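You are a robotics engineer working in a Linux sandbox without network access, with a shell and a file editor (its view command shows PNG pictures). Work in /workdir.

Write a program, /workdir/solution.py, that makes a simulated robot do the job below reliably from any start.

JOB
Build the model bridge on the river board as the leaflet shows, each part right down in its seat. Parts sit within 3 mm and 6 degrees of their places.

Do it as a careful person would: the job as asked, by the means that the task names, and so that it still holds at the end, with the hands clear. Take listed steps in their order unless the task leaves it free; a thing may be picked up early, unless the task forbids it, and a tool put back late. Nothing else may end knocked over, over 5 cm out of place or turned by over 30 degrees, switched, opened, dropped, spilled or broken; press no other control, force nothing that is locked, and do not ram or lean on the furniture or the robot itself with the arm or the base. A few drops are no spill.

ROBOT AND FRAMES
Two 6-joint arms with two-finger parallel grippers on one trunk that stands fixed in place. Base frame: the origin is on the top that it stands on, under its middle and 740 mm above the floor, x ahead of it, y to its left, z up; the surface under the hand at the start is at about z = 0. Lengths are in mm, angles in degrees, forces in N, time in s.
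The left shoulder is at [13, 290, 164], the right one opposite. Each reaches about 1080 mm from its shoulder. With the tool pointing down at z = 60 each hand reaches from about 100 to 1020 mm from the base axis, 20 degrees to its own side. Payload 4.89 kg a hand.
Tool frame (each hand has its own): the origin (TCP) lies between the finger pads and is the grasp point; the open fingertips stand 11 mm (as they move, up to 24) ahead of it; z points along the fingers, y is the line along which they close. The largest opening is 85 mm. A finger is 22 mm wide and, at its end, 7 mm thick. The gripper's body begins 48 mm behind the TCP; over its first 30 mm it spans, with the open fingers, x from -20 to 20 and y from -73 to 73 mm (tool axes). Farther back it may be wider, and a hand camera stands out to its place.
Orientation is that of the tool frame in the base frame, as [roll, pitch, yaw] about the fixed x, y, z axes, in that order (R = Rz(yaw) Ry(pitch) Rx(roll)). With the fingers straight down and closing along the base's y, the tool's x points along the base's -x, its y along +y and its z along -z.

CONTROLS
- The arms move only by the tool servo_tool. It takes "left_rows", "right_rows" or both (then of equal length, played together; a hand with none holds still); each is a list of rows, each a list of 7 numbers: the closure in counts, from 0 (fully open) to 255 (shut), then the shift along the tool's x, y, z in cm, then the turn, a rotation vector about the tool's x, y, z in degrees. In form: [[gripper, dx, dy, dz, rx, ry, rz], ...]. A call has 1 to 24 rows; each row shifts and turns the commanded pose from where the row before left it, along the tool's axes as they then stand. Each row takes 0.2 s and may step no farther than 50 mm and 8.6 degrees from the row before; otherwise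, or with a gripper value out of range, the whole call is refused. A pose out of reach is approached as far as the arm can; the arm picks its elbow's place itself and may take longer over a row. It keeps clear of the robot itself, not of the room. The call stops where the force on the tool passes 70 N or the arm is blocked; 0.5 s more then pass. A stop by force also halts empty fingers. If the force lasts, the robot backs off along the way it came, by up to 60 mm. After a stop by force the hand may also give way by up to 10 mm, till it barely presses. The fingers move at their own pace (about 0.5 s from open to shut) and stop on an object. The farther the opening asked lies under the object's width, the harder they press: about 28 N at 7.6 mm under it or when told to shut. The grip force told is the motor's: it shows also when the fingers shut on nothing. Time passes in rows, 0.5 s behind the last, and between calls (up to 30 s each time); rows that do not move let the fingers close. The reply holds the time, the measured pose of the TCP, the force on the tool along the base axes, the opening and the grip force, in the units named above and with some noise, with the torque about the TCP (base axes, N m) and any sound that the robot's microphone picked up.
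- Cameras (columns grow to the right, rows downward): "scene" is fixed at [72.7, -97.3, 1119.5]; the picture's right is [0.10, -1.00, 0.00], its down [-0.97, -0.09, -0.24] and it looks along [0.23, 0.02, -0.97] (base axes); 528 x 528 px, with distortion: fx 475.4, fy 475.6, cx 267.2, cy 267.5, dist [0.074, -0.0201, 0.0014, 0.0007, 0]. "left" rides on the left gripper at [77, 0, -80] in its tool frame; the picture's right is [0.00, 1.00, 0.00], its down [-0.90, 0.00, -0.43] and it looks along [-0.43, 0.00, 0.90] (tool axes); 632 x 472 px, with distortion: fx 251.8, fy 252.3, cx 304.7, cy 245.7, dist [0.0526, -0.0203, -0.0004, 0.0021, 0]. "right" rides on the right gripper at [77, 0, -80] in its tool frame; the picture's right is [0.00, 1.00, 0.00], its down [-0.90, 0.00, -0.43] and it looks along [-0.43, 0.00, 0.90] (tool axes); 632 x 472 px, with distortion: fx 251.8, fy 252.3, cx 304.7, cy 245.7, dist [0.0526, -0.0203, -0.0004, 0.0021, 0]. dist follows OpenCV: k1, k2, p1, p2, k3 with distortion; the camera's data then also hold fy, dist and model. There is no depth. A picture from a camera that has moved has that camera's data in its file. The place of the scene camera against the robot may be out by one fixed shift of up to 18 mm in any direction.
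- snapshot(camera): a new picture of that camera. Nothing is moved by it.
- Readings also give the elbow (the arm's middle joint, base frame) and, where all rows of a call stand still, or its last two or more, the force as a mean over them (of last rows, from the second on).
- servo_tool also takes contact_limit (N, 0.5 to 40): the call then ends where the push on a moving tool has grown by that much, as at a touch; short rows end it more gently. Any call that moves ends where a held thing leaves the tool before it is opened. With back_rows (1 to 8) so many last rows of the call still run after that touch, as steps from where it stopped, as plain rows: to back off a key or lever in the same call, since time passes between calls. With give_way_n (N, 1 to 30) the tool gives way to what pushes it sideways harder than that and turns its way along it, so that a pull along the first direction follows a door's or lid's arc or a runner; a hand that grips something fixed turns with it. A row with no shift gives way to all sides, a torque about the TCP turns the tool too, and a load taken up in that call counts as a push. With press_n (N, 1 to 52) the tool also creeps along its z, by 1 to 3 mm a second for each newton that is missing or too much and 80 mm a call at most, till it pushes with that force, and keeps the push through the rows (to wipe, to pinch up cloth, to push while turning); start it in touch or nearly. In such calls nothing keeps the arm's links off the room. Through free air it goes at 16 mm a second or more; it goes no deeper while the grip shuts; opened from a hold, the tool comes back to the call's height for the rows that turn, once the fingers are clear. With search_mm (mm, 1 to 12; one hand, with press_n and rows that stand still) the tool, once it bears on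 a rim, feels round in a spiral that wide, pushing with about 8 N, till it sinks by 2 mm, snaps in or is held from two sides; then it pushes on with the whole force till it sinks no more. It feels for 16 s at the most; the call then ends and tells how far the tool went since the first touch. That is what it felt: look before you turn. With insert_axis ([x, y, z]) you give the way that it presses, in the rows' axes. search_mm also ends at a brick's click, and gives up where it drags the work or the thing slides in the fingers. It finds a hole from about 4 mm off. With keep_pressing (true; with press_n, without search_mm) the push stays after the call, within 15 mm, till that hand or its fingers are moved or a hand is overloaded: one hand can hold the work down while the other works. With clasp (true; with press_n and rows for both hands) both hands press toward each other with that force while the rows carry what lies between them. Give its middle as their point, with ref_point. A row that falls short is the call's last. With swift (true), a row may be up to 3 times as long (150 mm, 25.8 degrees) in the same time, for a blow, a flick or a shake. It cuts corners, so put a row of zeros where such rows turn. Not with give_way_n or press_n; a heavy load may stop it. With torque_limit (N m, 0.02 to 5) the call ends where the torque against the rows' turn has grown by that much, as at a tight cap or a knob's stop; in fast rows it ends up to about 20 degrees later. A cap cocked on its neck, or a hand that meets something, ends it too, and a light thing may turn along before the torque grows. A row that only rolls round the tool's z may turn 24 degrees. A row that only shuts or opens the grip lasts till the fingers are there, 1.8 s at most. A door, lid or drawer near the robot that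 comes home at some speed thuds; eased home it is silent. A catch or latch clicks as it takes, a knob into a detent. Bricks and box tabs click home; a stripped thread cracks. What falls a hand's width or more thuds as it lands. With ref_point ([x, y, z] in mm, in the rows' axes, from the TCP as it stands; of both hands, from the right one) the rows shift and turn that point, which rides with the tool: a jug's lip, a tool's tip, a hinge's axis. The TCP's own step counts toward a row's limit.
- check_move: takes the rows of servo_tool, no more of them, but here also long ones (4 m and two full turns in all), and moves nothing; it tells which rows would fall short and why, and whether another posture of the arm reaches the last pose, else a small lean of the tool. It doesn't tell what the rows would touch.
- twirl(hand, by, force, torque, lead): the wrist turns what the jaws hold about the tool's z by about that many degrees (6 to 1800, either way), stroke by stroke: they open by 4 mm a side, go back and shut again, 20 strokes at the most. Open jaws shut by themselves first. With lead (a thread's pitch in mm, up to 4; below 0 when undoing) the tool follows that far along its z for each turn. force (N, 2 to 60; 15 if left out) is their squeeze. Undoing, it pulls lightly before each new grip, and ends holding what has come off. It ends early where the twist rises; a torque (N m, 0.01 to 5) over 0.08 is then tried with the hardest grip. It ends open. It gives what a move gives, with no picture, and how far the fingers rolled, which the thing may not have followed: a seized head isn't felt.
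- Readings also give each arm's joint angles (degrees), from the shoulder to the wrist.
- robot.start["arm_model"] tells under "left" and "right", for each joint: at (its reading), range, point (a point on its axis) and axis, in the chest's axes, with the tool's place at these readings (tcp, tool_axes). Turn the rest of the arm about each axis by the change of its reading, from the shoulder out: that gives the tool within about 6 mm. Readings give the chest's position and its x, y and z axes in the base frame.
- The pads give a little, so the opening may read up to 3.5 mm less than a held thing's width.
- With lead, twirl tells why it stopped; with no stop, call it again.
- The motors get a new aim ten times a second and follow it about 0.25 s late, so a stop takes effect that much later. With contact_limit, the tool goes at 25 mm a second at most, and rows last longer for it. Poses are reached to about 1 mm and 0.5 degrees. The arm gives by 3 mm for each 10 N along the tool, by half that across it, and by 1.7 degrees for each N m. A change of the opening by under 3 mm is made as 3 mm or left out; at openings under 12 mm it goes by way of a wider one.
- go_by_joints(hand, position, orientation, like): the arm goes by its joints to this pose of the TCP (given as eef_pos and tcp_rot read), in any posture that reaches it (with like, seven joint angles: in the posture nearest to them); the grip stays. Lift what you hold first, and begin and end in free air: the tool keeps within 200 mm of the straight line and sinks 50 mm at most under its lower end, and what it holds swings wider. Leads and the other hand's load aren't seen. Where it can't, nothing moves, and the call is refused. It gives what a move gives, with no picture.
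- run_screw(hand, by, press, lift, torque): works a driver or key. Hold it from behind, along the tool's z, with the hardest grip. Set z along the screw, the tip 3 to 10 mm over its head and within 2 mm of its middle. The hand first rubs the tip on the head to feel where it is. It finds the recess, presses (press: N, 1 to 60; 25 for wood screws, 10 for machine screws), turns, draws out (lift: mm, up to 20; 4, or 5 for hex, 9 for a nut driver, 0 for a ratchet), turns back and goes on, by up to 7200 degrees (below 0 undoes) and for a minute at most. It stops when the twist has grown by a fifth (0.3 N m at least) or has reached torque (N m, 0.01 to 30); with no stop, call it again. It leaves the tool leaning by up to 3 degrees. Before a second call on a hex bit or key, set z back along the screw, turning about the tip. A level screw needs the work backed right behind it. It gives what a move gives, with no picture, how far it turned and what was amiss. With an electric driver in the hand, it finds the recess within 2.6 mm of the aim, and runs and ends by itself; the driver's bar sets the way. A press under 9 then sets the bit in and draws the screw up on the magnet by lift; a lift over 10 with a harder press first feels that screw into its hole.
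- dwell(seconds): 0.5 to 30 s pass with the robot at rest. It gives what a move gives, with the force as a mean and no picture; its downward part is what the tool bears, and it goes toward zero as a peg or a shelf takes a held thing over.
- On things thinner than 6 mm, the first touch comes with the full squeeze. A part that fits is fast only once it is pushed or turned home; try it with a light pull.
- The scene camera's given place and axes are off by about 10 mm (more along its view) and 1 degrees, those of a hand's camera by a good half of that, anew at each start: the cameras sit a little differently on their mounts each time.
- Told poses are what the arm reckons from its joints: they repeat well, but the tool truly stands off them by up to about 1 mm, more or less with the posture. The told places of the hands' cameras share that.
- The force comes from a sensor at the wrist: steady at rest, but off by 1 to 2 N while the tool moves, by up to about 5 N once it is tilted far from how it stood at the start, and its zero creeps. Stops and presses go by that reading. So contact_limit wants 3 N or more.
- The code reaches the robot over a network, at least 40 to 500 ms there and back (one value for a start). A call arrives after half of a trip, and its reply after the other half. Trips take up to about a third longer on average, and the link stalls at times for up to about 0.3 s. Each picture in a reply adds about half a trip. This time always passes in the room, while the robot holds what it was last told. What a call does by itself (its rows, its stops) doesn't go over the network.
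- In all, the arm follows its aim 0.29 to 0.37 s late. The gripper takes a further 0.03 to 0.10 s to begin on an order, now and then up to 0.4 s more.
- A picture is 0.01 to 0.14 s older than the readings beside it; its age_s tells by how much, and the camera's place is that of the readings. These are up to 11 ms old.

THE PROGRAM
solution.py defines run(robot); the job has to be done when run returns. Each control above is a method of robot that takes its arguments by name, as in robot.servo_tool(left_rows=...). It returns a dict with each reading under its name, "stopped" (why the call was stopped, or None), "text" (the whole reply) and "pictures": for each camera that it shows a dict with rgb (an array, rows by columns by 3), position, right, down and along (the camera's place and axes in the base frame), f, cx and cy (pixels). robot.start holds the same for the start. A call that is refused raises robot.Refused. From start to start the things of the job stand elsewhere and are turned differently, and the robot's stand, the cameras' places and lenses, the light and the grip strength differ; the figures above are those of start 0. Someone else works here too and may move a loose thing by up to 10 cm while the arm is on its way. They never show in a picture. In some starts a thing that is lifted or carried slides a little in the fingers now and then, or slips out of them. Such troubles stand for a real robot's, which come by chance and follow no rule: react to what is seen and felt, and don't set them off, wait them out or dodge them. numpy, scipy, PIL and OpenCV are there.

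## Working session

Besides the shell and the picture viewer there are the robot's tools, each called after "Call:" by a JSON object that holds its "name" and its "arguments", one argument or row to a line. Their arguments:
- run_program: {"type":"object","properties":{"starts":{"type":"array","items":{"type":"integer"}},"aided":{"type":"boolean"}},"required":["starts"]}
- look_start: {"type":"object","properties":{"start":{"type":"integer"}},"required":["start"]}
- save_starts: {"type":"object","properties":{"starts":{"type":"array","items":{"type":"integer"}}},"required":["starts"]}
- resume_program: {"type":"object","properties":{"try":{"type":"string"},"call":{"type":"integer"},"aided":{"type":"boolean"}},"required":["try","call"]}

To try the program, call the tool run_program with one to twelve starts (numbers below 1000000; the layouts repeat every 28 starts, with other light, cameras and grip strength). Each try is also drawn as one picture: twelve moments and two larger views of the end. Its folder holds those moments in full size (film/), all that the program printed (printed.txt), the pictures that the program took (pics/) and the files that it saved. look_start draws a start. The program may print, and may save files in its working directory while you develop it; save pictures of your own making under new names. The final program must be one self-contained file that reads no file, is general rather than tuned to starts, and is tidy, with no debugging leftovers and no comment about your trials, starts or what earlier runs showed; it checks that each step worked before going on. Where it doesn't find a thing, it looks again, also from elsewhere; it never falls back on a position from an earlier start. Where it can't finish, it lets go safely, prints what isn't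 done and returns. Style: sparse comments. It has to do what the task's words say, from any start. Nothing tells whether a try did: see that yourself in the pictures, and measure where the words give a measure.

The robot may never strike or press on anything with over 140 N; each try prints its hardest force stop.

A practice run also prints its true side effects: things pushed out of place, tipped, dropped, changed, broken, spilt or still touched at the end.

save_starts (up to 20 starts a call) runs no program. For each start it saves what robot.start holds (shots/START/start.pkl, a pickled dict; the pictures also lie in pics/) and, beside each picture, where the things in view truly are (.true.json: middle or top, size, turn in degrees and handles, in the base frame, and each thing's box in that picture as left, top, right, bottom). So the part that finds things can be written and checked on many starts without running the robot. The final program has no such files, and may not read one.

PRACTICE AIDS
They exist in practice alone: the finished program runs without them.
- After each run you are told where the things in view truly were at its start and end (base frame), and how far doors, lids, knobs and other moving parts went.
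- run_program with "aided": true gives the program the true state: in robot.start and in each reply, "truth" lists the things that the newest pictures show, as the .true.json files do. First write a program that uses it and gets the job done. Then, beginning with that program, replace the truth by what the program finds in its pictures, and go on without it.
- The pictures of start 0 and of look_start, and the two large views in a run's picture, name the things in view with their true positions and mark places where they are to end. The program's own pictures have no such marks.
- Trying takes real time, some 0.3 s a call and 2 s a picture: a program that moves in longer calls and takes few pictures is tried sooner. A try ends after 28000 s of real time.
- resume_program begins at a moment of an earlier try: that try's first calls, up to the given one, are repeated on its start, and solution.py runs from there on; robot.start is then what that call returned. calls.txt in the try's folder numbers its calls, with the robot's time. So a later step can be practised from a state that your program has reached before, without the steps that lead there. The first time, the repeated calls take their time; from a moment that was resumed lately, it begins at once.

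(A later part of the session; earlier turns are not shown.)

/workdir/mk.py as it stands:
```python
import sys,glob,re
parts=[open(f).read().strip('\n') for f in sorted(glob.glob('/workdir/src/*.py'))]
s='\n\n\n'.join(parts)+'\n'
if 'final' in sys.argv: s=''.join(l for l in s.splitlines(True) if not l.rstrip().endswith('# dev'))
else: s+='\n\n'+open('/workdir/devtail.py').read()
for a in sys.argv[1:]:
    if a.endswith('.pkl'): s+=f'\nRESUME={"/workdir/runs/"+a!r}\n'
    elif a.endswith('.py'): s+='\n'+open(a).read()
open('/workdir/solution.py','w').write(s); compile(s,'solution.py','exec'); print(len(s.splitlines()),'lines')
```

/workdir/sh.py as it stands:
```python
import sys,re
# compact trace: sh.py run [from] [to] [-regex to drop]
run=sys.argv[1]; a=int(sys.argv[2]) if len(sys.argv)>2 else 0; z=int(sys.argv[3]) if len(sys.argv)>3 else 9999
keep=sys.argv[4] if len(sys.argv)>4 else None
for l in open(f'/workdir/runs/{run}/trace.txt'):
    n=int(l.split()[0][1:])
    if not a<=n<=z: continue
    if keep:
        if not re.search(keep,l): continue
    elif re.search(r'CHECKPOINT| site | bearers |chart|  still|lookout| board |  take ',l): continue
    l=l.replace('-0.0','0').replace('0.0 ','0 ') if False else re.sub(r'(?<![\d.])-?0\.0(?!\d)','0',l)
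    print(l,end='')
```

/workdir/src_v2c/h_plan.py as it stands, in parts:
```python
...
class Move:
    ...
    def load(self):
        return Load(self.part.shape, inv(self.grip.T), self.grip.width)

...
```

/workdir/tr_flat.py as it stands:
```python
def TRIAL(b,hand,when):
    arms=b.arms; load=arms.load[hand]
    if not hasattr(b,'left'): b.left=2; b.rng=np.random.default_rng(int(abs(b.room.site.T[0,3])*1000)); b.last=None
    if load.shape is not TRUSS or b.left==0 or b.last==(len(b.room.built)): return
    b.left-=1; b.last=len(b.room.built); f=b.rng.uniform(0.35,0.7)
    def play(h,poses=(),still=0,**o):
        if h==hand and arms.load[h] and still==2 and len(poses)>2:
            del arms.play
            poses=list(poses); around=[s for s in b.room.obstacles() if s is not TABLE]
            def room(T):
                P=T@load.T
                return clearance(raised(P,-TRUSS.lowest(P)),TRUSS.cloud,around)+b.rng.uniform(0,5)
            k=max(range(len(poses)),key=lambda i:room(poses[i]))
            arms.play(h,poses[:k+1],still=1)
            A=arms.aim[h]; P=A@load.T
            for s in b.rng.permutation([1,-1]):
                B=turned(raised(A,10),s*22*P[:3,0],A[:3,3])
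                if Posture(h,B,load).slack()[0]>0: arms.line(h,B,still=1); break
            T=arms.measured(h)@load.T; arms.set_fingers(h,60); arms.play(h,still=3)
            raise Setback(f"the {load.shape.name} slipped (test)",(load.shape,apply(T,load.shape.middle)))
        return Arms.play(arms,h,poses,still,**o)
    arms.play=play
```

```bash
cd /workdir && export OMP_NUM_THREADS=1 OPENBLAS_NUM_THREADS=1 && for s in 1 2 5; do echo == $s; python sh.py 036_start$s 0 9999 'move truss|onward|SETBACK|examined truss|took|laid|SEATED truss' | awk '/move truss/{f=1} f' | cut -c1-170 | head -34; done
```

```text
== 1
#169 move truss left 1.43 [293.6 -37.4 81.3] 100.17 0.42 26 to [170.6 110.5 53.7] True
#176 took False 6.00 [-0.4 0.3 0.5 0 0.1 -0.1] [0 -0.3 -0.3]
#182 SETBACK the truss slipped (test) 325.60 [267.9 37.1 113.7]
#201 examined truss [291.1 90.8 61.2] 4 0.61 0.77 4.00 [283.9 61.8 16.8 -38.2 23.5 -91.1]
#201 move truss right 7.07 [327.9 67.7 70.6] 261.96 38.28 26 to [214.2 110.1 53.3] True
#210 took False 6.00 [-0.2 0.7 0.1 0.1 -0.2 0] [-1.5 0.8 -0.2]
#229 SEATED truss 156 0.80 [0 -0.4 -0.2 -0.2 0.1 0] 0.80 [0 -0.4 -0.2 -0.2 0.1 0] 414.00
#229 move truss left 1.48 [337.0 -28.9 80.4] 100.15 0.27 26 to [170.3 110.1 53.3] True
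#238 took False 6.00 [0 1.0 -0.2 0 -0.1 0.2] [0.1 -0.1 0.4]
#244 SETBACK the truss slipped (test) 443.90 [107.5 110.6 208.0]
#247 SEATED truss 160 0.68 [0 -0.4 0.7 -0.4 0.3 -0.2] 0.68 [-0.2 -0.5 2.9 -0.9 0.7 -0.2] 449.50
#250 SEATED truss 223 0.62 [0.1 -0.9 0.4 -0.7 0.1 0] 0.62 [0.1 -1.3 0.4 -1.0 0.1 0] 453.70
#262 examined truss [91.8 127.7 61.2] 4 0.74 0.93 4.00 [118.5 110.7 3.3 -69.7 -68.7 69.0]
#262 move truss right 4.69 [83.0 156.2 16.1] 269.37 0.22 82 to [330.0 -150.0 220.0] False
#274 took False 72.00 [0.4 1.1 0.6 -0.2 -0.2 0] [0.6 0.9 -0.2]
#277 onward left 10.43 [329.7 -150.3 248.4 -44.0 -12.0 28.6] [-25.8 0 70.4 177.3 0 31.3] [45.0 -12.9 36.0 -90.0 0 0]
#284 took False 6.00 [0 0 -0.3 0.1 -0.1 0] [-0.7 0.1 0.3]
#305 SEATED truss 155 0.69 [-0.2 1.5 -0.5 1.3 -0.2 0] 0.55 [-11.8 2.5 -4.7 2.0 -0.2 0] 564.00
#315 took False 10.10 [0.1 -0.2 -0.3 0.3 0 0.4] [0.5 0.1 -0.3]
#338 took False 10.10 [0.8 0.2 0.1 0.3 0.1 0] [0.5 0.3 0.1]
#363 took False 10.10 [-0.9 0.4 -0.2 0.2 0.1 0] [0.3 1.2 0.4]
#391 took False 43.90 [-0.2 0 0.8 -0.1 -0.3 0.2] [1.0 0.7 -0.2]
#417 took False 43.90 [0.3 -0.5 0.1 0 0 0.1] [0.5 -0.1 1.2]
#422 laid ramp [240.6 -199.8 -1.9 0.5 0 -179.8] -2.19
#435 took False 43.90 [0.1 -0.7 -0.5 0 0.4 -0.1] [0.1 -0.1 0.6]
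== 2
#104 move truss left 1.43 [348.1 44.1 81.4] 82.88 0.46 26 to [176.5 37.2 53.0] True
#111 took False 5.90 [0 -0.3 0.1 -0.4 -0.1 -0.1] [0.3 0.4 1.0]
#117 SETBACK the truss slipped (test) 216.10 [297.5 33.7 115.1]
#135 examined truss [307.1 46.6 61.2] 4 0.57 0.85 4.00 [286.2 43.1 9.2 60.2 38.6 65.7]
#135 move truss left 1.51 [392.0 38.6 80.4] 83.06 0.13 26 to [219.8 29.7 53.1] True
#143 took False 5.90 [-0.2 -0.2 -1.6 0.2 -0.1 -0.2] [0.4 0.4 0.9]
#158 SEATED truss 270 0.90 [0 -0.4 -0.4 -0.3 0 0] 0.90 [0 -0.4 -0.5 -0.3 0 0] 294.50
#158 move truss left 5.48 [328.8 81.2 37.5] 59.69 33.57 85 to [330.0 150.0 220.0] False
#167 took False 72.10 [0.2 0.5 -0.3 -0.1 -0.1 0] [0.6 0.8 1.5]
#173 SETBACK the truss slipped (test) 321.70 [324.3 57.1 120.0]
#178 SEATED truss 179 0.15 [2.6 1.3 -2.0 0.5 -0.4 -3.0] 0.21 [0.9 2.7 -0.1 -2.0 3.4 -1.3] 329.60
#183 SEATED truss 213 0.08 [-0.1 -0.2 0.6 0.4 -1.2 -2.2] 0.14 [21.0 5.4 -11.7 2.0 -1.8 0.7] 337.20
#183 SETBACK unseated truss
#195 examined truss [239.9 4.2 61.2] 4 0.24 0.35 3.97 [217.0 28.9 59.8 -5.6 -3.0 81.2]
#218 examined truss [189.9 26.7 61.2] 4 0.23 0.36 4.00 [221.6 29.0 57.9 -8.9 -7.4 79.1]
#230 examined truss [274.8 10.9 61.2] 4 0.32 0.37 3.81 [221.0 29.0 57.5 -8.4 -7.1 79.0]
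#245 examined truss [224.4 108.6 61.2] 4 0.46 0.42 2.86 [220.8 29.1 58.8 -8.5 -6.7 78.5]
#254 examined truss [372.9 16.8 61.2] 4 0.18 0.34 0.74 [368.9 9.4 247.0 -5.9 -12.3 171.6]
#266 examined truss [177.6 -41.5 61.2] 4 0.64 0.69 4.00 [221.2 29.0 58.7 -8.2 -7.0 78.9]
#278 examined truss [396.7 404.4 61.2] 4 0.10 0.31 2.22 [473.3 442.3 201.4 11.1 -99.5 4.0]
#293 examined truss [30.6 141.8 61.2] 4 0.32 0.26 0.52 [37.8 169.8 303.0 39.6 16.6 110.0]
#296 move truss left 1.45 [209.6 31.0 125.8] 79.12 9.94 26 to [221.2 29.2 53.2] True
#303 took True 72.10 [-0.2 0.3 18.0 -0.3 -0.3 -0.2] [1.3 0.2 2.4]
#305 SETBACK the truss was not gripped 591.50 [215.0 29.4 94.8]
#317 examined truss [201.1 34.6 61.2] 4 0.53 0.73 3.85 [171.2 -6.2 64.2 21.9 18.4 77.6]
#328 examined truss [182.6 -58.3 61.2] 4 0.67 0.40 4.00 [220.5 28.3 58.8 -2.8 -2.4 78.9]
#328 move truss right 12.37 [194.6 -48.6 126.8] 83.64 28.17 26 to [177.9 37.1 53.4] True
#335 took False 5.90 [-0.3 -0.9 -0.1 0.1 0.1 0.1] [-0.5 -1.0 -0.1]
#366 SEATED truss 111 0.36 [-0.2 0.1 -1.8 -0.5 -0.4 -1.1] 0.39 [21.4 -0.4 -3.9 -0.5 0.9 -1.0] 728.70
#366 SETBACK unseated truss
#380 examined truss [173.5 49.3 61.2] 4 0.64 0.53 4.00 [176.0 37.4 52.9 -8.0 -6.6 79.3]
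#380 move truss right 1.40 [216.6 28.9 126.8] 78.92 3.36 26 to [218.0 30.5 53.9] True
#386 SETBACK the truss is no longer where it was 779.20 [218.4 28.6 94.7]
#400 examined truss [216.3 40.9 61.2] 4 0.64 0.56 4.00 [219.3 29.4 58.2 7.1 -8.7 -100.2]
== 5
#106 move truss left 1.28 [264.3 65.0 81.3] 70.05 0.18 26 to [163.1 67.8 53.5] True
#115 took False 6.00 [0.4 0 0.2 -0.2 0.2 0] [-0.7 0.3 0.1]
#121 SETBACK the truss slipped (test) 199.10 [226.9 67.7 144.6]
#139 examined truss [211.2 103.1 61.2] 4 0.55 0.92 4.00 [238.7 90.5 7.5 48.2 -59.7 -82.8]
#139 move truss left 1.37 [305.3 49.2 80.4] 69.86 0.19 26 to [162.5 68.3 53.1] True
#147 took False 6.00 [0 -0.2 0.3 0.1 0 0.1] [0.2 -0.3 0.9]
#162 SEATED truss 164 0.75 [-0.1 -0.3 0 -0.2 0 -0.1] 0.75 [-0.1 -0.3 0 -0.2 0 -0.1] 267.20
#166 SETBACK no way was found to bring a truss to its seat 281.00 None
#178 examined truss [207.9 106.1 61.2] 4 0.57 0.84 4.00 [238.6 90.5 7.2 48.0 -59.6 -83.0]
#182 SETBACK no way was found to bring a truss to its seat 318.90 None
#194 examined truss [208.1 106.6 61.2] 4 0.55 0.84 4.00 [238.5 90.7 7.2 47.9 -59.4 -83.1]
#198 SETBACK no way was found to bring a truss to its seat 356.40 None
#210 examined truss [208.4 106.5 61.2] 4 0.56 0.84 4.00 [238.7 90.6 7.0 47.9 -59.5 -83.1]
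#214 SETBACK no way was found to bring a truss to its seat 393.90 None
#226 examined truss [207.9 106.2 61.2] 4 0.57 0.85 4.00 [238.6 90.6 7.1 47.9 -59.4 -83.0]
#230 SETBACK no way was found to bring a truss to its seat 431.70 None
#242 examined truss [208.3 106.1 61.2] 4 0.56 0.85 4.00 [238.7 90.6 6.9 47.9 -59.6 -83.0]
#246 SETBACK no way was found to bring a truss to its seat 469.20 None
#258 examined truss [208.1 106.2 61.2] 4 0.57 0.84 4.00 [238.5 90.5 7.1 48.1 -59.6 -83.0]
#262 SETBACK no way was found to bring a truss to its seat 506.30 None
#274 examined truss [208.4 106.0 61.2] 4 0.56 0.85 4.00 [238.7 90.7 7.1 48.0 -59.6 -83.0]
#278 SETBACK no way was found to bring a truss to its seat 544.40 None
#290 examined truss [208.1 106.0 61.2] 4 0.56 0.84 4.00 [238.7 90.6 6.9 -58.1 -46.9 73.0]
#294 SETBACK no way was found to bring a truss to its seat 581.80 None
#306 examined truss [208.0 106.2 61.2] 4 0.57 0.84 4.00 [238.6 90.4 7.1 48.0 -59.6 -83.0]
#310 SETBACK no way was found to bring a truss to its seat 619.30 None
#322 examined truss [207.9 106.4 61.2] 4 0.54 0.84 4.00 [238.4 90.4 7.0 48.1 -59.6 -83.0]
#326 SETBACK no way was found to bring a truss to its seat 656.30 None
#338 examined truss [208.1 106.2 61.2] 4 0.55 0.85 4.00 [238.6 90.4 7.1 47.9 -59.5 -83.1]
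#342 SETBACK no way was found to bring a truss to its seat 693.40 None
```

View /workdir/runs/036_start5/film.png

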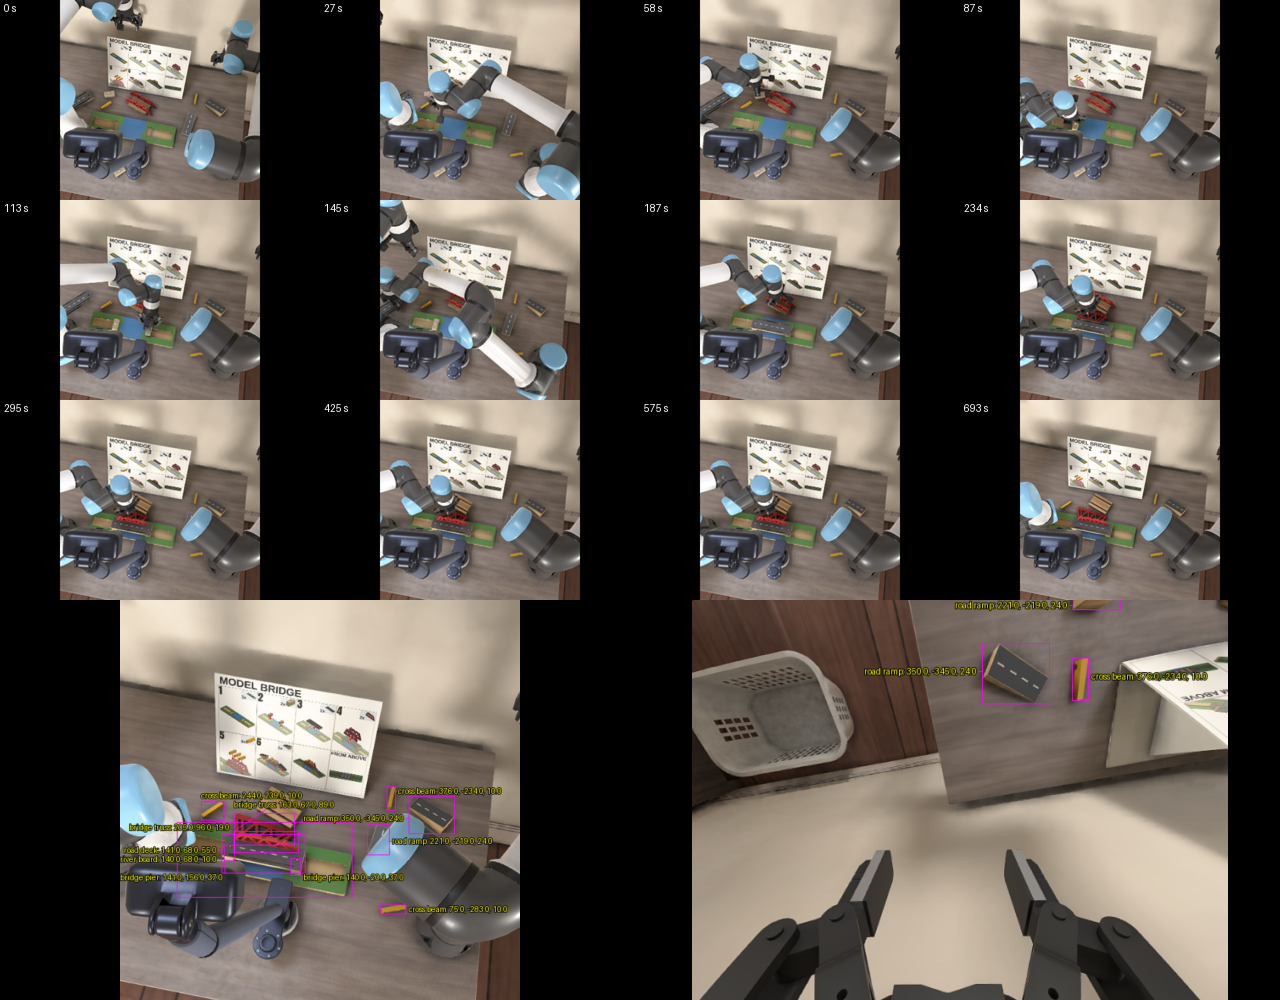

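```bash
cd /workdir && sed -i 's/arms.set_fingers(h,60)/arms.set_fingers(h,85)/' tr_flat.py && cat src/d_vision.py
```

```text
# ---------------------------------------------------------------- seeing

# Log colour ratios (red to green, both to blue), measured from the table's.
CHROMA = {"table": (0.0, 0.0), "stone": (-0.01, 0.07), "road": (-0.10, -0.15), "paper": (-0.06, -0.07),
          "white": (-0.06, -0.05), "wood": (0.11, 0.30), "green": (-0.43, 0.26), "blue": (-0.45, -0.55),
          "red": (0.85, 0.45), "yellow": (0.16, 1.10), "any": (0.0, 0.0)}
# Where each colour's pixels lie: across and along the drift of the light's colour, and in brightness.
WINDOWS = {"stone": ((-0.12, -0.09, -0.038, -0.018), (-0.04, 0.0, 0.18, 0.26)),
           "road": ((-0.07, -0.04, 0.03, 0.06), (-0.35, -0.25, -0.1, -0.05), (-2.0, -1.5, 0.25, 0.45)),
           "paper": ((-0.09, -0.06, -0.012, 0.005), (-0.2, -0.14, -0.02, 0.02), (-0.1, 0.15, 3, 4)),
           "wood": ((-0.22, -0.16, -0.03, 0.01), (0.13, 0.2, 0.5, 0.62)),
           "green": ((-0.9, -0.75, -0.42, -0.28), (0.0, 0.12, 0.4, 0.52)),
           "blue": ((-0.35, -0.25, 0.02, 0.08), (-1.2, -0.9, -0.3, -0.15)),
           "red": ((0.3, 0.45, 1.2, 1.5), (0.1, 0.25, 0.9, 1.2)),
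           "yellow": ((-1.5, -1.2, -0.28, -0.19), (0.38, 0.5, 2.2, 2.6))}
COLOURS = list(CHROMA)
CHROMAS = np.array(list(CHROMA.values()))
VIVID = [COLOURS.index(c) for c in ("road", "green", "blue", "red", "yellow")]


def sample(image, uv):
    flat = uv.reshape(-1, 2).astype(np.float32)
    rows = np.resize(flat, (len(flat) // 1024 + 1, 1024, 2))
    values = cv2.remap(image, rows, None, cv2.INTER_LINEAR, borderMode=cv2.BORDER_CONSTANT)
    return values.reshape(-1, *image.shape[2:])[:len(flat)].reshape(uv.shape[:-1] + image.shape[2:])


def cast(eye, rays, solids):
    """For each ray the depth, colour, face normal and index of the first solid that it meets."""
    depth, colour = np.full(len(rays), np.inf), np.zeros(len(rays), int)
    normal, index = np.zeros((len(rays), 3)), np.full(len(rays), -1)
    ways = unit(rays)
    for i, solid in enumerate(solids):
        middle = solid.points.mean(0) - eye
        spare = middle @ middle - ((solid.points - middle - eye) ** 2).sum(1).max()
        near = np.flatnonzero(ways @ middle > (np.sqrt(spare) if spare > 0 else -np.inf))
        if len(near):
            t, face = solid.meet(eye, rays[near])
            first = t < depth[near]
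            hit = near[first]
            depth[hit], colour[hit], index[hit] = t[first], COLOURS.index(solid.colour), i
            normal[hit] = UP if solid.round else solid.planes[face[first], :3]
    return depth, colour, normal, index


def told_place(picture):
    T = np.eye(4)
    T[:3, :3] = Rotation.from_matrix(np.column_stack([picture[k] for k in ("right", "down", "along")])).as_matrix()
    T[:3, 3] = picture["position"]
    return T


class Camera:
    """A pinhole at a pose, with the parts of the picture that the robot leaves free."""

    def __init__(self, picture, T):
        self.focal, self.centre = np.array([picture["f"], picture["fy"]]), np.array([picture["cx"], picture["cy"]])
        self.size, self.T = np.array(picture["rgb"].shape[1::-1]), T

    def project(self, points):
        local = (points - self.T[:3, 3]) @ self.T[:3, :3]
        return local[..., :2] / np.maximum(local[..., 2:], 5.0) * self.focal + self.centre, local[..., 2]

    def rays(self, uv):
        return np.c_[(uv - self.centre) / self.focal, np.ones(len(uv))] @ self.T[:3, :3].T

    def on_level(self, uv, z):
        rays = self.rays(uv)
        return self.T[:3, 3] + rays * ((z - self.T[2, 3]) / np.minimum(rays[:, 2], -0.05))[:, None]

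    def cover(self, mask, points, value):
        depth = self.project(points)[1] - 8
        front, back = points[depth > 0], points[depth <= 0]
        if len(front):
            share = depth[depth > 0, None] / (depth[depth > 0, None] - depth[depth <= 0])
            cut = front[:, None] + share[..., None] * (back - front[:, None])
            uv = self.project(np.r_[front, cut.reshape(-1, 3)])[0]
            cv2.fillConvexPoly(mask, cv2.convexHull(uv.round().astype(np.int32)), value)


class View(Camera):
    """One picture, straightened and prepared for finding colours and edges."""

    def __init__(self, picture, told, mount, tints, gripper, links):
        super().__init__(picture, told @ mount)
        self.told = told
        K = np.array([[self.focal[0], 0, self.centre[0]], [0, self.focal[1], self.centre[1]], [0, 0, 1]])
        maps = cv2.initUndistortRectifyMap(K, np.array(picture["dist"], float), None, K, tuple(self.size), cv2.CV_32FC1)
        self.rgb = cv2.remap(picture["rgb"], *maps, cv2.INTER_CUBIC, borderMode=cv2.BORDER_REPLICATE)
        free = cv2.remap(np.ones(self.rgb.shape[:2], np.uint8), *maps, cv2.INTER_NEAREST)
        ball = unit(box_points((-1, 0, 1), (-1, 0, 1), (-1, 0, 1)))
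        for a, b, radius in links:
            self.cover(free, np.vstack([a + (b - a) * t + (radius + 4) * ball for t in (0, 0.25, 0.5, 0.75, 1)]), 0)
        self.room = cv2.erode(free, np.ones((5, 5)), borderValue=0).astype(np.float32)
        for solid in gripper:
            self.cover(free, solid.points, 0)
        self.free = cv2.erode(free, np.ones((13, 13)), borderValue=1) * self.room
        self.gripper = gripper

        sharp = cv2.GaussianBlur(self.rgb.astype(np.float32), (0, 0), 0.6)
        self.scale = cv2.GaussianBlur(sharp.mean(2), (0, 0), 3.0) + 25
        self.slopes = [cv2.Sobel(sharp, cv2.CV_32F, i, 1 - i, scale=1 / 8) for i in (1, 0)]
        logs = np.log(cv2.GaussianBlur(sharp, (0, 0), 0.8) + 4)
        chroma = np.dstack([logs[..., 0] - logs[..., 1], logs[..., :2].mean(2) - logs[..., 2]])
        self.light = logs.mean(2)

        # The table's tint is the commonest one in front of the robot; the camera's earlier pictures have a say too.
        u, v = box_points(np.arange(0, self.size[0], 5), np.arange(0, self.size[1], 5), (0,)).astype(int).T[:2]
        x, y, _ = self.on_level(np.c_[u, v], 0).T
        table = (self.free[v, u] > 0) & (x > -60) & (x < 450) & (np.abs(y) < 520)
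        bins = np.arange(-0.2, 0.45, 0.01)
        counts = ndimage.gaussian_filter(np.histogram2d(*chroma[v, u][table].T, bins=(bins, bins))[0], 2)
        if table.mean() > 0.2 or not tints:
            tints.append(bins[np.array(np.unravel_index(counts.argmax(), counts.shape))] + 0.005)
        self.grey = np.median(tints, 0).astype(np.float32)
        alike = (self.free[v, u] > 0) & (np.abs(chroma[v, u] - self.grey).max(1) < 0.04)
        if alike.mean() > 0.05:
            self.grey = np.median(chroma[v, u][alike], 0)
        self.chroma = chroma - self.grey
        self.light -= np.median(self.light[v, u][alike]) if alike.any() else 4.8

    def hide(self, solids):
        """Leaves out the part of the picture that a held thing covers."""
        mask = np.ones(self.free.shape, np.uint8)
        for solid in solids:
            self.cover(mask, solid.points, 0)
        self.free = self.free * cv2.erode(mask, np.ones((9, 9)), borderValue=1)

    def likeness(self):
        """For each colour, how much each pixel looks like it."""
        a, b = cv2.split(cv2.GaussianBlur(self.chroma, (0, 0), 0.7))
        maps = np.zeros((len(COLOURS), *a.shape), np.float16)
        # Shade can be warm enough to hide the little by which the road differs from the table.
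        cooled = np.clip(CHROMA["road"][1], b + 0.22 * np.clip(self.light + 0.4, -0.7, 0), b)
        for name, windows in WINDOWS.items():
            shares = [np.interp(v, w, (0, 1, 1, 0)) for v, w in zip((a - 0.65 * b, cooled if name == "road" else b, self.light), windows)]
            maps[COLOURS.index(name)] = np.min(shares, 0)
        return maps


class Edges:
    """The bits of a shape's edges that ought to show in a view, and what the picture holds across each."""

    def __init__(self, view, shape, T, others, reach, held=False):
        points = apply(T, shape.points)
        uv, depth = view.project(points)
        along = view.project(points + shape.tangents @ T[:3, :3].T)[0] - uv
        normal = unit(along)[:, ::-1] * [1, -1]
        keep = (depth > 25) & (np.linalg.norm(along, axis=1) * depth > 0.3 * view.focal[0])
        keep = np.flatnonzero(keep & (sample(view.room if held else view.free, uv) > 0.99))
        uv, depth, normal = uv[keep], depth[keep], normal[keep]
        solids = [s.moved(T) for s in shape.solids] + others + (view.gripper if held else [])
        rays = view.rays(np.vstack([uv - 1.4 * normal, uv, uv + 1.4 * normal]))
        met, colour, face, index = (v.reshape(3, len(uv), *v.shape[1:]) for v in cast(view.T[:3, 3], rays, solids))
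        own = (index >= 0) & (index < len(shape.solids))
        shown = (met[1] > depth - 0.8) & (own[0] | own[2]) & ~(~own & (met < depth - 1.5)).any(0)
        shown &= ~(own & (colour == COLOURS.index("any")))[::2].any(0)
        crease = (colour[0] == colour[2]) & own[0] & own[2]
        shown &= ~crease | (dot(face[0], face[2]) < 0.8)
        keep, uv, depth, normal = keep[shown], uv[shown], depth[shown], normal[shown]
        self.uv, self.normal, self.count = uv, normal, len(uv)
        self.weight = shape.weights[keep] * np.where(crease[shown], 0.6, 1.0) * np.where(points[keep, 2] < 3, 0.4, 1.0)
        self.outward = (own[0] * 1.0 - own[2])[shown]

        pull = np.c_[normal * view.focal, -dot(normal, uv - view.centre)] / depth[:, None] @ view.T[:3, :3].T @ T[:3, :3]
        self.jacobian = np.c_[pull, np.radians(np.cross(shape.points[keep], pull))]
        self.reach = reach
        across = uv[:, None] + np.arange(-reach - 2, reach + 3)[:, None] * normal[:, None]
        (gx, gy), (nx, ny) = (sample(g, across) for g in view.slopes), normal.T[:, :, None, None]
        steep, sideways = gx * nx + gy * ny, gx * ny - gy * nx
        colour, own = colour[::2, shown], own[::2, shown]
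        contrast = CHROMAS[colour[1]] - CHROMAS[colour[0]]
        size = np.linalg.norm(contrast, axis=1)[:, None]

        # Next to a strong colour, a mix of the channels that is blind to the other side ignores its shading too.
        a, b = (CHROMAS[colour] + view.grey).transpose(2, 0, 1)
        tints = unit(np.exp(np.stack([a / 2, -a / 2, -b], -1)))
        vivid = (own & np.isin(colour, VIVID)).astype(float)
        sign = (vivid[1] - vivid[0])[:, None] * (size > 0.35)
        mix = sign * (np.where(sign > 0, tints[1], tints[0]) - dot(*tints)[:, None] * np.where(sign > 0, tints[0], tints[1]))
        slope, sideways = (np.where(sign != 0, dot(g, unit(mix)[:, None]), np.sqrt((g * g).mean(-1))) for g in (steep, sideways))
        rounded = (colour == COLOURS.index("stone")).all(0)
        slope[rounded] = 1.4 * ndimage.gaussian_filter1d(slope[rounded], 1.3)
        faint = np.where(sign != 0, 0.012 + 0.04 * np.linalg.norm(mix, axis=1)[:, None], 0.016)
        strength = (np.maximum(slope - 0.7 * np.abs(sideways), 0) / (sample(view.scale, across) + 1e-3))[:, 2:-2] ** 2
        chroma = sample(view.chroma, across)
        share = dot(chroma[:, 4:] - chroma[:, :-4], contrast[:, None]) / (size ** 2 + 1e-9)
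        doubt = np.clip(1 - size / 0.25, 0.05, 1)
        before, middle, after = slope[:, 1:-3], slope[:, 2:-2], slope[:, 3:-1]
        peak = (middle > before) & (middle >= after) & (sample(view.room, across)[:, 2:-2] > 0.99)
        self.response = peak * strength / (strength + faint ** 2) * (doubt + (1 - doubt) * np.clip(share / 0.35, 0, 1))
        offset = 0.5 * (before - after) / np.minimum(before - 2 * middle + after, -1e-6)
        self.place = np.arange(-reach, reach + 1) + np.clip(offset, -0.5, 0.5)

    def votes(self, changes, blur):
        """How well the picture bears out each of these small changes of the pose."""
        table = cv2.GaussianBlur(self.response * self.weight[:, None], (2 * int(3 * blur) + 1, 1), blur) * blur * 2.5
        table = np.pad(np.minimum(table, 1), ((0, 0), (1, 1))).astype(np.float32)
        at = np.clip((changes @ self.jacobian.T + self.reach + 1.5).astype(int), 0, 2 * self.reach + 2)
        return table[np.arange(self.count), at].sum(1)

    def matches(self, change, width):
        expected = self.jacobian @ change[:6] + self.outward * change[6]
        score = self.response * np.exp(-0.5 * ((self.place - expected[:, None]) / width) ** 2)
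        best = np.arange(self.count), score.argmax(1)
        return self.place[best], score[best] * self.weight


class Fit:
    """A shape's pose, drawn onto the edges in some views.

    spread: how far the guess may be off along and about the shape's axes; search: how far to scan for it."""

    def __init__(self, views, shape, guess, spread, others=(), search=(0, 0, 0, 0, 0, 0), held=False):
        self.T, self.shape, others = guess, shape, list(others)
        search = np.array(search, float)
        for span in (search, search / 3) if search.any() else ():
            edges = [Edges(v, shape, self.T, others, 24, held) for v in views]
            jacobian = np.vstack([e.jacobian for e in edges])
            if len(jacobian) < 12:
                break
            pixels = span * np.sqrt((jacobian ** 2).mean(0))
            blur = max(1.0, pixels.max() / 9)
            steps = [np.linspace(-s, s, 2 * int(np.ceil(p / blur)) + 1) for s, p in zip(span, pixels)]
            changes = np.stack(np.meshgrid(*steps), -1).reshape(-1, 6).astype(np.float32)
            votes = sum(e.votes(changes, blur) for e in edges if e.count)
            self.T = self.T @ twist(changes[(votes * (1 - 0.03 * ((changes / (search + 1e-9)) ** 2).sum(1))).argmax()])
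        # A seventh unknown lets the whole outline seem a little fatter or thinner than it is.
        prior = np.diag(1 / np.r_[spread, 0.25] ** 2)
        for widths in ((2.0, 1.5, 1.2, 1.0), (1.2, 0.9, 0.7, 0.7)):
            self.edges = [Edges(v, shape, self.T, others, 5, held) for v in views]
            jacobian, change = np.vstack([np.c_[e.jacobian, e.outward] for e in self.edges]), np.zeros(7)
            for width in widths:
                place, weight = map(np.concatenate, zip(*(e.matches(change, width) for e in self.edges)))
                trust = weight / (0.3 ** 2 * max(1.0, weight.sum() / 40))
                normal = jacobian.T * trust @ jacobian + prior
                change = np.linalg.solve(normal, jacobian.T * trust @ place - prior @ np.r_[untwist(inv(guess) @ self.T), 0])
            self.T = self.T @ twist(change)
        self.count = len(jacobian)
        total = sum(e.weight.sum() for e in self.edges)
        self.support, self.evidence = weight.sum() / max(total, 8), weight.sum() - 0.3 * total
        self.covariance = np.linalg.inv(normal)[:6, :6]
        self.doubt = np.sqrt(np.diag(self.covariance))


def strongest(fits):
    return max(fits, key=lambda fit: fit.evidence)


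class Template:
    """A shape as spots of colour within a ring that is free of its main colour, from any side."""

    def __init__(self, shape):
        self.shape, self.known = shape, np.zeros(18 * 16, bool)
        self.points, self.colours = np.zeros((18 * 16, 120, 3), np.float32), np.zeros((18 * 16, 120), int)
        self.stride = float(np.clip(shape.size[:2].min() / 4, 4, 20))
        spots, colours, area = self.spots(UP)
        shares = np.bincount(colours, minlength=len(COLOURS)) / len(colours)
        self.main = int(np.argmax(shares * np.where(np.array(COLOURS) == "wood", 0.1, 1)))
        self.level, self.area = spots[colours == self.main, 2].mean(), area * shares[self.main]
        self.painted = np.vstack([s.points for s in shape.solids if s.colour == COLOURS[self.main]])

    def spots(self, toward):
        across = np.linalg.svd(toward[None])[2][1:]
        flat = self.shape.hull.points @ across.T
        lattice = np.arange(300)[:, None] * [0.7549, 0.5698] % 1
        eye = 1e5 * toward
        rays = ((flat.min(0) + lattice * np.ptp(flat, axis=0)) @ across - eye) / 1e5
        depth, colour, _, index = cast(eye, rays, self.shape.solids)
        shown = (index >= 0) & np.isin(colour, [COLOURS.index(c) for c in WINDOWS])
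        return eye + rays[shown] * depth[shown, None], colour[shown], shown.mean() * np.ptp(flat, axis=0).prod()

    def aspects(self, towards):
        """Spots and their colours as seen from each of these directions."""
        x, y, z = unit(towards).T
        keys = (np.round(np.degrees(np.arctan2(y, x)) / 20) % 18 * 16 + np.round(np.degrees(np.arccos(z)) / 12)).astype(int)
        for key in np.unique(keys[~self.known[keys]]):
            toward = pose(yaw=20 * (key // 16), pitch=12 * (key % 16))[:3, 2]
            spots, colours, _ = self.spots(toward)
            ways = disc(1, 0, 24)[:, :2] @ np.linalg.svd(toward[None])[2][1:]
            corners = (self.painted[(ways @ self.painted.T).argmax(1)] + self.stride * ways)[np.r_[:24, 0]]
            run = np.r_[0, np.linalg.norm(np.diff(corners, axis=0), axis=1).cumsum()]
            ring = np.column_stack([np.interp(np.linspace(0, run[-1], 40, endpoint=False), run, c) for c in corners.T])
            self.points[key], self.known[key] = np.r_[np.resize(spots, (80, 3)), ring], True
            self.colours[key] = np.r_[np.resize(colours, 80), np.full(40, self.main)]
        return self.points[keys], self.colours[keys]

    def scores(self, views, poses):
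        """For each pose: how well the colours agree, and what share of the spots is in sight."""
        turns, places, agreement, seen = poses[:, :3, :3], poses[:, :3, 3], 0, 0
        for view in views:
            points, colours = self.aspects(np.einsum("nji,nj->ni", turns, view.T[:3, 3] - places) - self.shape.middle)
            uv = view.project(points @ turns.transpose(0, 2, 1) + places[:, None])[0]
            u, v = (np.clip(uv[..., i] + 0.5, 0, view.size[i] - 1).astype(int) for i in (0, 1))
            free = view.free[v, u]
            alike = view.likeness[colours, v, u] * free
            agreement += alike[:, :80].mean(1) - alike[:, 80:].mean(1)
            seen += free[:, :80].mean(1)
        return agreement / np.maximum(seen, 0.6), seen

    def agreement(self, views, T):
        return [float(v[0]) for v in self.scores(views, T[None])]

    def judged(self, views, fit):
        fit.colour, fit.seen = self.agreement(views, fit.T)
        fit.merit = fit.support + 0.5 * fit.colour
        return fit

    def seeds(self, view, unexplained, colour=None):
        """Places of the patches of its main colour that are near enough and of a likely size."""
        mask = ((view.likeness[COLOURS.index(colour) if colour else self.main] > 0.5) & unexplained).astype(np.uint8)
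        mask = cv2.morphologyEx(mask, cv2.MORPH_OPEN, np.ones((3, 3)))
        labels = cv2.connectedComponents(cv2.dilate(mask, np.ones((5, 5))))[1]
        found = []
        for i, box in enumerate(ndimage.find_objects(labels), 1):
            v, u = np.nonzero((labels[box] == i) & (mask[box] > 0))
            points = view.on_level(np.c_[u + box[1].start, v + box[0].start], self.level)
            area = (view.project(points)[1] ** 3).sum() / view.focal.prod() / max(view.T[2, 3] - self.level, 30)
            middle = np.median(points, 0)
            near = np.linalg.norm(middle - view.T[:3, 3]) < 500 + self.shape.size.max()
            if area > 0.15 * self.area and len(u) > 25 and near:
                found.append((abs(np.log(area / self.area)), middle))
        return [middle for _, middle in sorted(found, key=lambda f: f[0])[:6]]

    def guesses(self, views, seed, yaws=None):
        """The few likeliest poses round a seed, upright on the table."""
        turn = float(np.clip(1200 / self.shape.size[:2].max(), 5, 15))
        yaws = np.arange(0, self.shape.period, turn) if yaws is None else yaws

        def scan(middle, reach, stride, yaws):
            steps = stride * np.arange(-int(reach / stride), int(reach / stride) + 1)
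            grid = box_points(middle[0] + steps, middle[1] + steps, yaws)
            return grid, self.scores(views, twists(grid * [1, 1, 0], grid * UP))[0]

        grid, score = scan(seed, 0.45 * self.shape.size.max(), 1.5 * self.stride, yaws)
        found, least = [], max(0.3, 0.75 * score.max())
        while len(found) < 3 and score.max() > least:
            best = grid[score.argmax()]
            alike = np.abs(wrap(grid[:, 2] - best[2], self.shape.period)) < 25
            score[alike & (np.linalg.norm((grid - best)[:, :2], axis=1) < 2.4 * self.stride)] = 0
            near, fine = scan(best, 1.5 * self.stride, self.stride / 2, best[2] + np.arange(-3, 4) * turn / 2)
            x, y, yaw = near[fine.argmax()]
            found.append(pose(x, y, 0, yaw))
        return found

    def find(self, views, seed, yaws=None):
        """The best fit round a seed, upright on the table."""
        search = (self.stride, self.stride, 0, 0, 0, np.clip(900 / self.shape.size.max(), 3, 12))
        fits = [Fit(views, self.shape, T, (10, 10, 1, 0.3, 0.3, 8), search=search) for T in self.guesses(views, seed, yaws)]
        return max((self.judged(views, fit) for fit in fits), key=lambda fit: fit.merit, default=None)

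    def tumbled_guesses(self, views, eye, seed):
        """The few likeliest poses of any kind on the line from the eye through a seed, by trial and improvement."""
        rng, n, size, centring = np.random.default_rng(0), 4000, self.shape.size.max(), pose(*-self.shape.middle)

        def rate(poses):
            lowest = (poses[:, 2, :3] @ (self.shape.hull.points - self.shape.middle).T).min(1) + poses[:, 2, 3]
            return self.scores(views, poses @ centring)[0] + np.minimum(lowest + 3, 0) / 60

        spins = Rotation.random(n, rng).as_rotvec(degrees=True)
        spins[::2] = np.array([[0, 0, 0], [90, 0, 0], [-90, 0, 0], [0, 90, 0], [0, -90, 0], [180, 0, 0]])[rng.integers(6, size=n // 2)]
        places = seed + (eye - seed) / (eye - seed)[2] * (2 + rng.exponential(35, (n, 1)) - seed[2])
        poses = twists(places + rng.normal(0, 0.08 * size, (n, 3)) * [1, 1, 0], UP * rng.uniform(0, 360, (n, 1))) @ twists(0 * spins, spins)
        poses = poses[np.argsort(-rate(poses))[:48]]
        for step in (1, 1, 0.7, 0.7, 0.5, 0.5, 0.3, 0.3):
            changes = step * rng.normal(0, [0.06 * size] * 3 + [12] * 3, (40, 6)) * (rng.random((40, 6)) < 0.5)
            changes[0] = 0
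            trials = poses[:, None] @ twists(changes[:, :3], changes[:, 3:])
            scores = rate(trials.reshape(-1, 4, 4)).reshape(len(poses), -1)
            poses = trials[np.arange(len(poses)), scores.argmax(1)]
        found, scores = [], scores.max(1)
        for i in np.argsort(-scores):
            if scores[i] > max(0.3, 0.7 * scores.max()) and all(self.shape.apart(poses[i] @ centring, T) > 0.12 * size for T in found):
                found.append(poses[i] @ centring)
        return found[:5]

    def refit(self, views, T, others, level=None):
        """A fit in all six ways, or with the shape lying square on a level."""
        if level is None:
            turn = np.clip(700 / self.shape.size[[[1, 2], [0, 2], [0, 1]]].max(1), 4, 12)
            for search in ((4, 4, 4, 0, 0, 0), (0, 0, 0, *turn), (2, 2, 2, 0, 0, 0)):
                fit = Fit(views, self.shape, T, (5, 5, 5, 8, 8, 8), others, search)
                T = fit.T
        else:
            up, turn = T[2, :3], min(5, 500 / self.shape.size.max())
            fit = Fit(views, self.shape, self.shape.laid(T, level), by_axis(up, 0.7, 5, 4, 0.25), others, by_axis(up, 0, 4, turn, 0))
        fit.level = level
        return self.judged(views, fit)

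    def find_tumbled(self, views, guesses, others):
        """The best fit of any kind; colours tell little of which way up a part lies, so the best are flipped and slid as well."""
        shape = self.shape

        def flips(T):
            return [T] + [turned(T, 180 * axis, apply(T, shape.middle)) for axis in T[:3, :3].T[:1 + 2 * (shape.period == 360)]]

        def worth(fit):
            return fit.merit * max(fit.evidence, 0) ** 0.5 * (1 if fit.level is None else 1.15)

        fits = sorted((self.refit(views, T, others) for T in guesses), key=lambda fit: -fit.merit)[:2]
        for flipped in [T for fit in fits for T in flips(fit.T)]:
            slid = strongest(Fit(views, shape, T, (5, 5, 5, 8, 8, 8), others, (5, 5, 5, 0, 0, 0)) for T in shape.slides(flipped))
            fits.append(self.refit(views, slid.T, others))
        fits += [self.refit(views, fit.T, others, level) for fit in fits for level in (0.0, BOARD.size[2])
                 if shape.apart(fit.T, shape.laid(fit.T, level)) < 9]
        return max((fit for fit in fits if shape.lowest(fit.T) > -4 and clearance(fit.T, shape.cloud, others) > -8), key=worth, default=None)


template = functools.cache(Template)


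def calibrate(sightings, board):
    """The mounts of the cameras and the place of the board that best explain its fits in views from many sides."""
    cameras = sorted({sighting[0] for sighting in sightings})
    terms = []
    for camera, told, seen, covariance in sightings:
        lever = inv(seen)
        sway = np.column_stack([untwist(lever @ twist(v) @ inv(lever)) for v in np.diag([0.35] * 3 + [0.04] * 3)])
        spread = covariance + sway @ sway.T
        terms.append((6 * cameras.index(camera) + 3, told, seen, np.linalg.inv(np.linalg.cholesky(spread))))

    def errors(x):
        place = board @ pose(x[0], x[1], 0, x[2])
        misses = [w @ untwist(inv(told @ twist(x[i:i + 6]) @ seen) @ place) for i, told, seen, w in terms]
        return np.concatenate(misses + [(x[3:].reshape(-1, 6) / [5, 5, 5, 0.6, 0.6, 0.6]).ravel()])

    x = least_squares(errors, np.zeros(3 + 6 * len(cameras)), loss="soft_l1", f_scale=2.0).x
    return {c: twist(x[3 + 6 * i:9 + 6 * i]) for i, c in enumerate(cameras)}, board @ pose(x[0], x[1], 0, x[2])
```

```bash
cd /workdir && export OMP_NUM_THREADS=1 OPENBLAS_NUM_THREADS=1 && sed -i 's/if load.shape is not TRUSS or/if load.width!=6 or/' tr_flat.py && python mk.py tr_flat.py && python - <<'E'
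import glob,json,numpy as np,re
for s in range(28):
    fs=glob.glob(f'shots/{s}/**/*.true.json',recursive=True)
    d={}
    for f in fs:
        j=json.load(open(f)); j=j if isinstance(j,list) else j.get('things',j)
        for t in j:
            if isinstance(t,dict) and 'centre' in t: d[t['name']]=t['centre']
    if 'river board' in d and 'truss holder' in d: print(s,np.round(d['river board'][:2]),np.round(d['truss holder'][:2]),round(np.hypot(*(np.array(d['river board'])-d['truss holder'])[:2])),end=' | ')
E
```

```text
2362 lines
0 [198.  80.] [430. -13.] 250 | 1 [192. 110.] [315. -33.] 189 | 2 [199.  34.] [370.  42.] 171 | 3 [189.   3.] [329.  49.] 147 | 4 [198. -32.] [401.  25.] 211 | 5 [140.  68.] [285.  57.] 145 | 6 [240.  14.] [430. -58.] 203 | 7 [259. -13.] [399.  79.] 168 | 8 [270.  62.] [414.  26.] 148 | 9 [297.  23.] [421.  -9.] 128 | 10 [183. -11.] [312. -58.] 137 | 11 [200. -15.] [325. -21.] 125 | 12 [275. -30.] [435. -27.] 160 | 13 [ 238. -382.] [ 373. -385.] 135 | 14 [285.   2.] [408.  29.] 126 | 15 [204.  42.] [371.  38.] 167 | 16 [243. 106.] [378. -24.] 187 | 17 [228.  31.] [399.  31.] 171 | 18 [294.  33.] [439.   1.] 148 | 19 [268.  54.] [417.  18.] 153 | 20 [225.  70.] [375.  66.] 150 | 21 [139.  -3.] [373. -19.] 235 | 22 [216.  43.] [365. 102.] 160 | 25 [274.  13.] [419.  30.] 146 | 27 [295.  31.] [432.  34.] 137 | 
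```

Call:
{"name": "run_program", "arguments": {
  "starts": [21,4,7],
  "aided": true
}}

```text
start 21: the program ran to its end; ended at 678 s after 365 calls; force stops 0; side effects: none; picture: runs/037_start21/film.png
truly, at the start (base frame, mm): river board middle [139.0, -3.0, 10.0], turned 93.0 degrees; bridge pier middle [194.0, 359.0, 23.0], turned -34.0 degrees; road ramp middle [309.0, -269.0, 24.0], turned -123.0 degrees; bridge pier middle [280.0, 235.0, 23.0], turned 146.0 degrees; road ramp middle [493.0, -326.0, 24.0], turned 59.0 degrees; road deck middle [425.0, 375.0, 7.0], turned 128.0 degrees; bridge truss middle [351.0, -14.0, 48.0], turned -104.0 degrees; bridge truss middle [394.0, -25.0, 48.0], turned -104.0 degrees; cross beam middle [317.0, -153.0, 10.0], turned 171.0 degrees; cross beam middle [444.0, -422.0, 10.0], turned 76.0 degrees; leaflet middle [576.0, 1.0, 133.0], turned -92.0 degrees; truss holder middle [373.0, -19.0, 13.0], turned -104.0 degrees
truly, at the end (base frame, mm): river board middle [139.0, -3.0, 10.0], turned 93.0 degrees; bridge pier middle [144.0, -90.0, 37.0], turned -87.0 degrees; road ramp middle [130.0, 157.0, 38.0], turned -87.0 degrees; bridge pier middle [134.0, 85.0, 37.0], turned 93.0 degrees; road ramp middle [149.0, -162.0, 38.0], turned 93.0 degrees; road deck middle [139.0, -2.0, 55.0], turned 93.0 degrees; bridge truss middle [161.0, -1.0, 89.0], turned -87.0 degrees; bridge truss middle [117.0, -4.0, 89.0], turned -86.0 degrees; cross beam middle [136.0, 39.0, 122.0], turned -87.0 degrees; cross beam middle [139.0, -2.0, 122.0], turned 93.0 degrees; cross beam middle [141.0, -44.0, 122.0], turned 94.0 degrees; truss holder middle [373.0, -19.0, 13.0], turned -104.0 degrees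; antler piece middle [315.0, 549.0, 56.0], turned -90.0 degrees; slotted holder middle [315.0, 625.0, 13.0], turned -90.0 degrees
the truss slipped (test)
the truss slipped (test)
The bridge is built.

start 4: the program ran to its end; ended at 700 s after 351 calls; force stops 0; side effects: none; picture: runs/037_start4/film.png
truly, at the start (base frame, mm): river board middle [198.0, -32.0, 10.0], turned -87.0 degrees; bridge pier middle [374.0, 240.0, 23.0], turned 160.0 degrees; road ramp middle [446.0, -395.0, 24.0], turned 125.0 degrees; bridge pier middle [449.0, 330.0, 23.0], turned -65.0 degrees; road ramp middle [322.0, -337.0, 24.0], turned 176.0 degrees; road deck middle [229.0, 450.0, 7.0], turned -10.0 degrees; bridge truss middle [381.0, 17.0, 48.0], turned -69.0 degrees; bridge truss middle [422.0, 33.0, 48.0], turned -69.0 degrees; cross beam middle [343.0, 145.0, 10.0], turned -153.0 degrees; cross beam middle [301.0, -240.0, 10.0], turned -160.0 degrees; cross beam middle [418.0, -116.0, 10.0], turned 176.0 degrees; leaflet middle [596.0, 41.0, 133.0], turned -91.0 degrees; truss holder middle [401.0, 25.0, 13.0], turned -69.0 degrees
truly, at the end (base frame, mm): river board middle [198.0, -32.0, 10.0], turned -87.0 degrees; road ramp middle [446.0, -395.0, 24.0], turned 125.0 degrees; bridge pier middle [203.0, -120.0, 37.0], turned -87.0 degrees; road ramp middle [322.0, -337.0, 24.0], turned 176.0 degrees; road deck middle [199.0, -32.0, 55.0], turned -87.0 degrees; bridge truss middle [336.0, -6.0, 16.0], turned -68.0 degrees; bridge truss middle [221.0, -31.0, 89.0], turned -87.0 degrees; cross beam middle [343.0, 145.0, 10.0], turned -153.0 degrees; cross beam middle [301.0, -240.0, 10.0], turned -160.0 degrees; cross beam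 middle [359.0, -200.0, 10.0], turned -150.0 degrees; antler piece middle [315.0, 549.0, 56.0], turned -90.0 degrees; moose muzzle middle [315.0, 587.0, 38.0], turned -90.0 degrees; fir sapling middle [315.0, 625.0, 44.0], turned -90.0 degrees; moose scarf middle [315.0, 663.0, 43.0], turned -90.0 degrees; slotted holder middle [315.0, 625.0, 13.0], turned -90.0 degrees
the truss slipped (test)
no way was found to bring a truss to its seat
no way was found to bring a truss to its seat
no way was found to bring a truss to its seat
no way was found to bring a truss to its seat
no way was found to bring a truss to its seat
no way was found to bring a truss to its seat
no way was found to bring a truss to its seat
no way was found to bring a truss to its seat
no way was found to bring a truss to its seat
no way was found to bring a truss to its seat
no way was found to bring a truss to its seat
no way was found to bring a truss to its seat
Not in place: 1 x truss, 3 x beam, 2 x ramp

start 7: the program ran to its end; ended at 770 s after 420 calls; force stops 0; side effects: none; picture: runs/037_start7/film.png
truly, at the start (base frame, mm): river board middle [259.0, -13.0, 10.0], turned 88.0 degrees; bridge pier middle [149.0, 277.0, 23.0], turned 1.0 degrees; road ramp middle [498.0, -285.0, 24.0], turned -109.0 degrees; bridge pier middle [285.0, 257.0, 23.0], turned -112.0 degrees; road ramp middle [202.0, -368.0, 24.0], turned -103.0 degrees; road deck middle [242.0, 430.0, 7.0], turned -11.0 degrees; bridge truss middle [377.0, 78.0, 48.0], turned -88.0 degrees; bridge truss middle [421.0, 79.0, 48.0], turned -88.0 degrees; cross beam middle [430.0, -209.0, 10.0], turned 15.0 degrees; cross beam middle [415.0, -351.0, 10.0], turned 14.0 degrees; cross beam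 middle [410.0, -76.0, 10.0], turned -160.0 degrees; leaflet middle [604.0, 20.0, 133.0], turned -90.0 degrees; truss holder middle [399.0, 79.0, 13.0], turned -88.0 degrees
truly, at the end (base frame, mm): river board middle [259.0, -13.0, 10.0], turned 88.0 degrees; bridge pier middle [257.0, -101.0, 37.0], turned 88.0 degrees; road ramp middle [498.0, -285.0, 24.0], turned -109.0 degrees; bridge pier middle [261.0, 75.0, 37.0], turned -92.0 degrees; road ramp middle [202.0, -368.0, 24.0], turned -103.0 degrees; road deck middle [259.0, -13.0, 55.0], turned -91.0 degrees; bridge truss middle [328.0, 33.0, 18.0], turned -89.0 degrees; bridge truss middle [282.0, -13.0, 89.0], turned -91.0 degrees; cross beam middle [430.0, -209.0, 10.0], turned 15.0 degrees; cross beam middle [415.0, -351.0, 10.0], turned 14.0 degrees; cross beam middle [359.0, -160.0, 10.0], turned 0.0 degrees; antler piece middle [315.0, 549.0, 56.0], turned -90.0 degrees; moose muzzle middle [315.0, 587.0, 38.0], turned -90.0 degrees; fir sapling middle [315.0, 625.0, 44.0], turned -90.0 degrees; moose scarf middle [315.0, 663.0, 43.0], turned -90.0 degrees; slotted holder middle [315.0, 625.0, 13.0], turned -90.0 degrees
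the truss slipped (test)
no way was found to bring a truss to its seat
no way was found to bring a truss to its seat
no way was found to bring a truss to its seat
no way was found to bring a truss to its seat
no way was found to bring a truss to its seat
no way was found to bring a truss to its seat
no way was found to bring a truss to its seat
no way was found to bring a truss to its seat
no way was found to bring a truss to its seat
no way was found to bring a truss to its seat
no way was found to bring a truss to its seat
no way was found to bring a truss to its seat
Not in place: 1 x truss, 3 x beam, 2 x ramp
```

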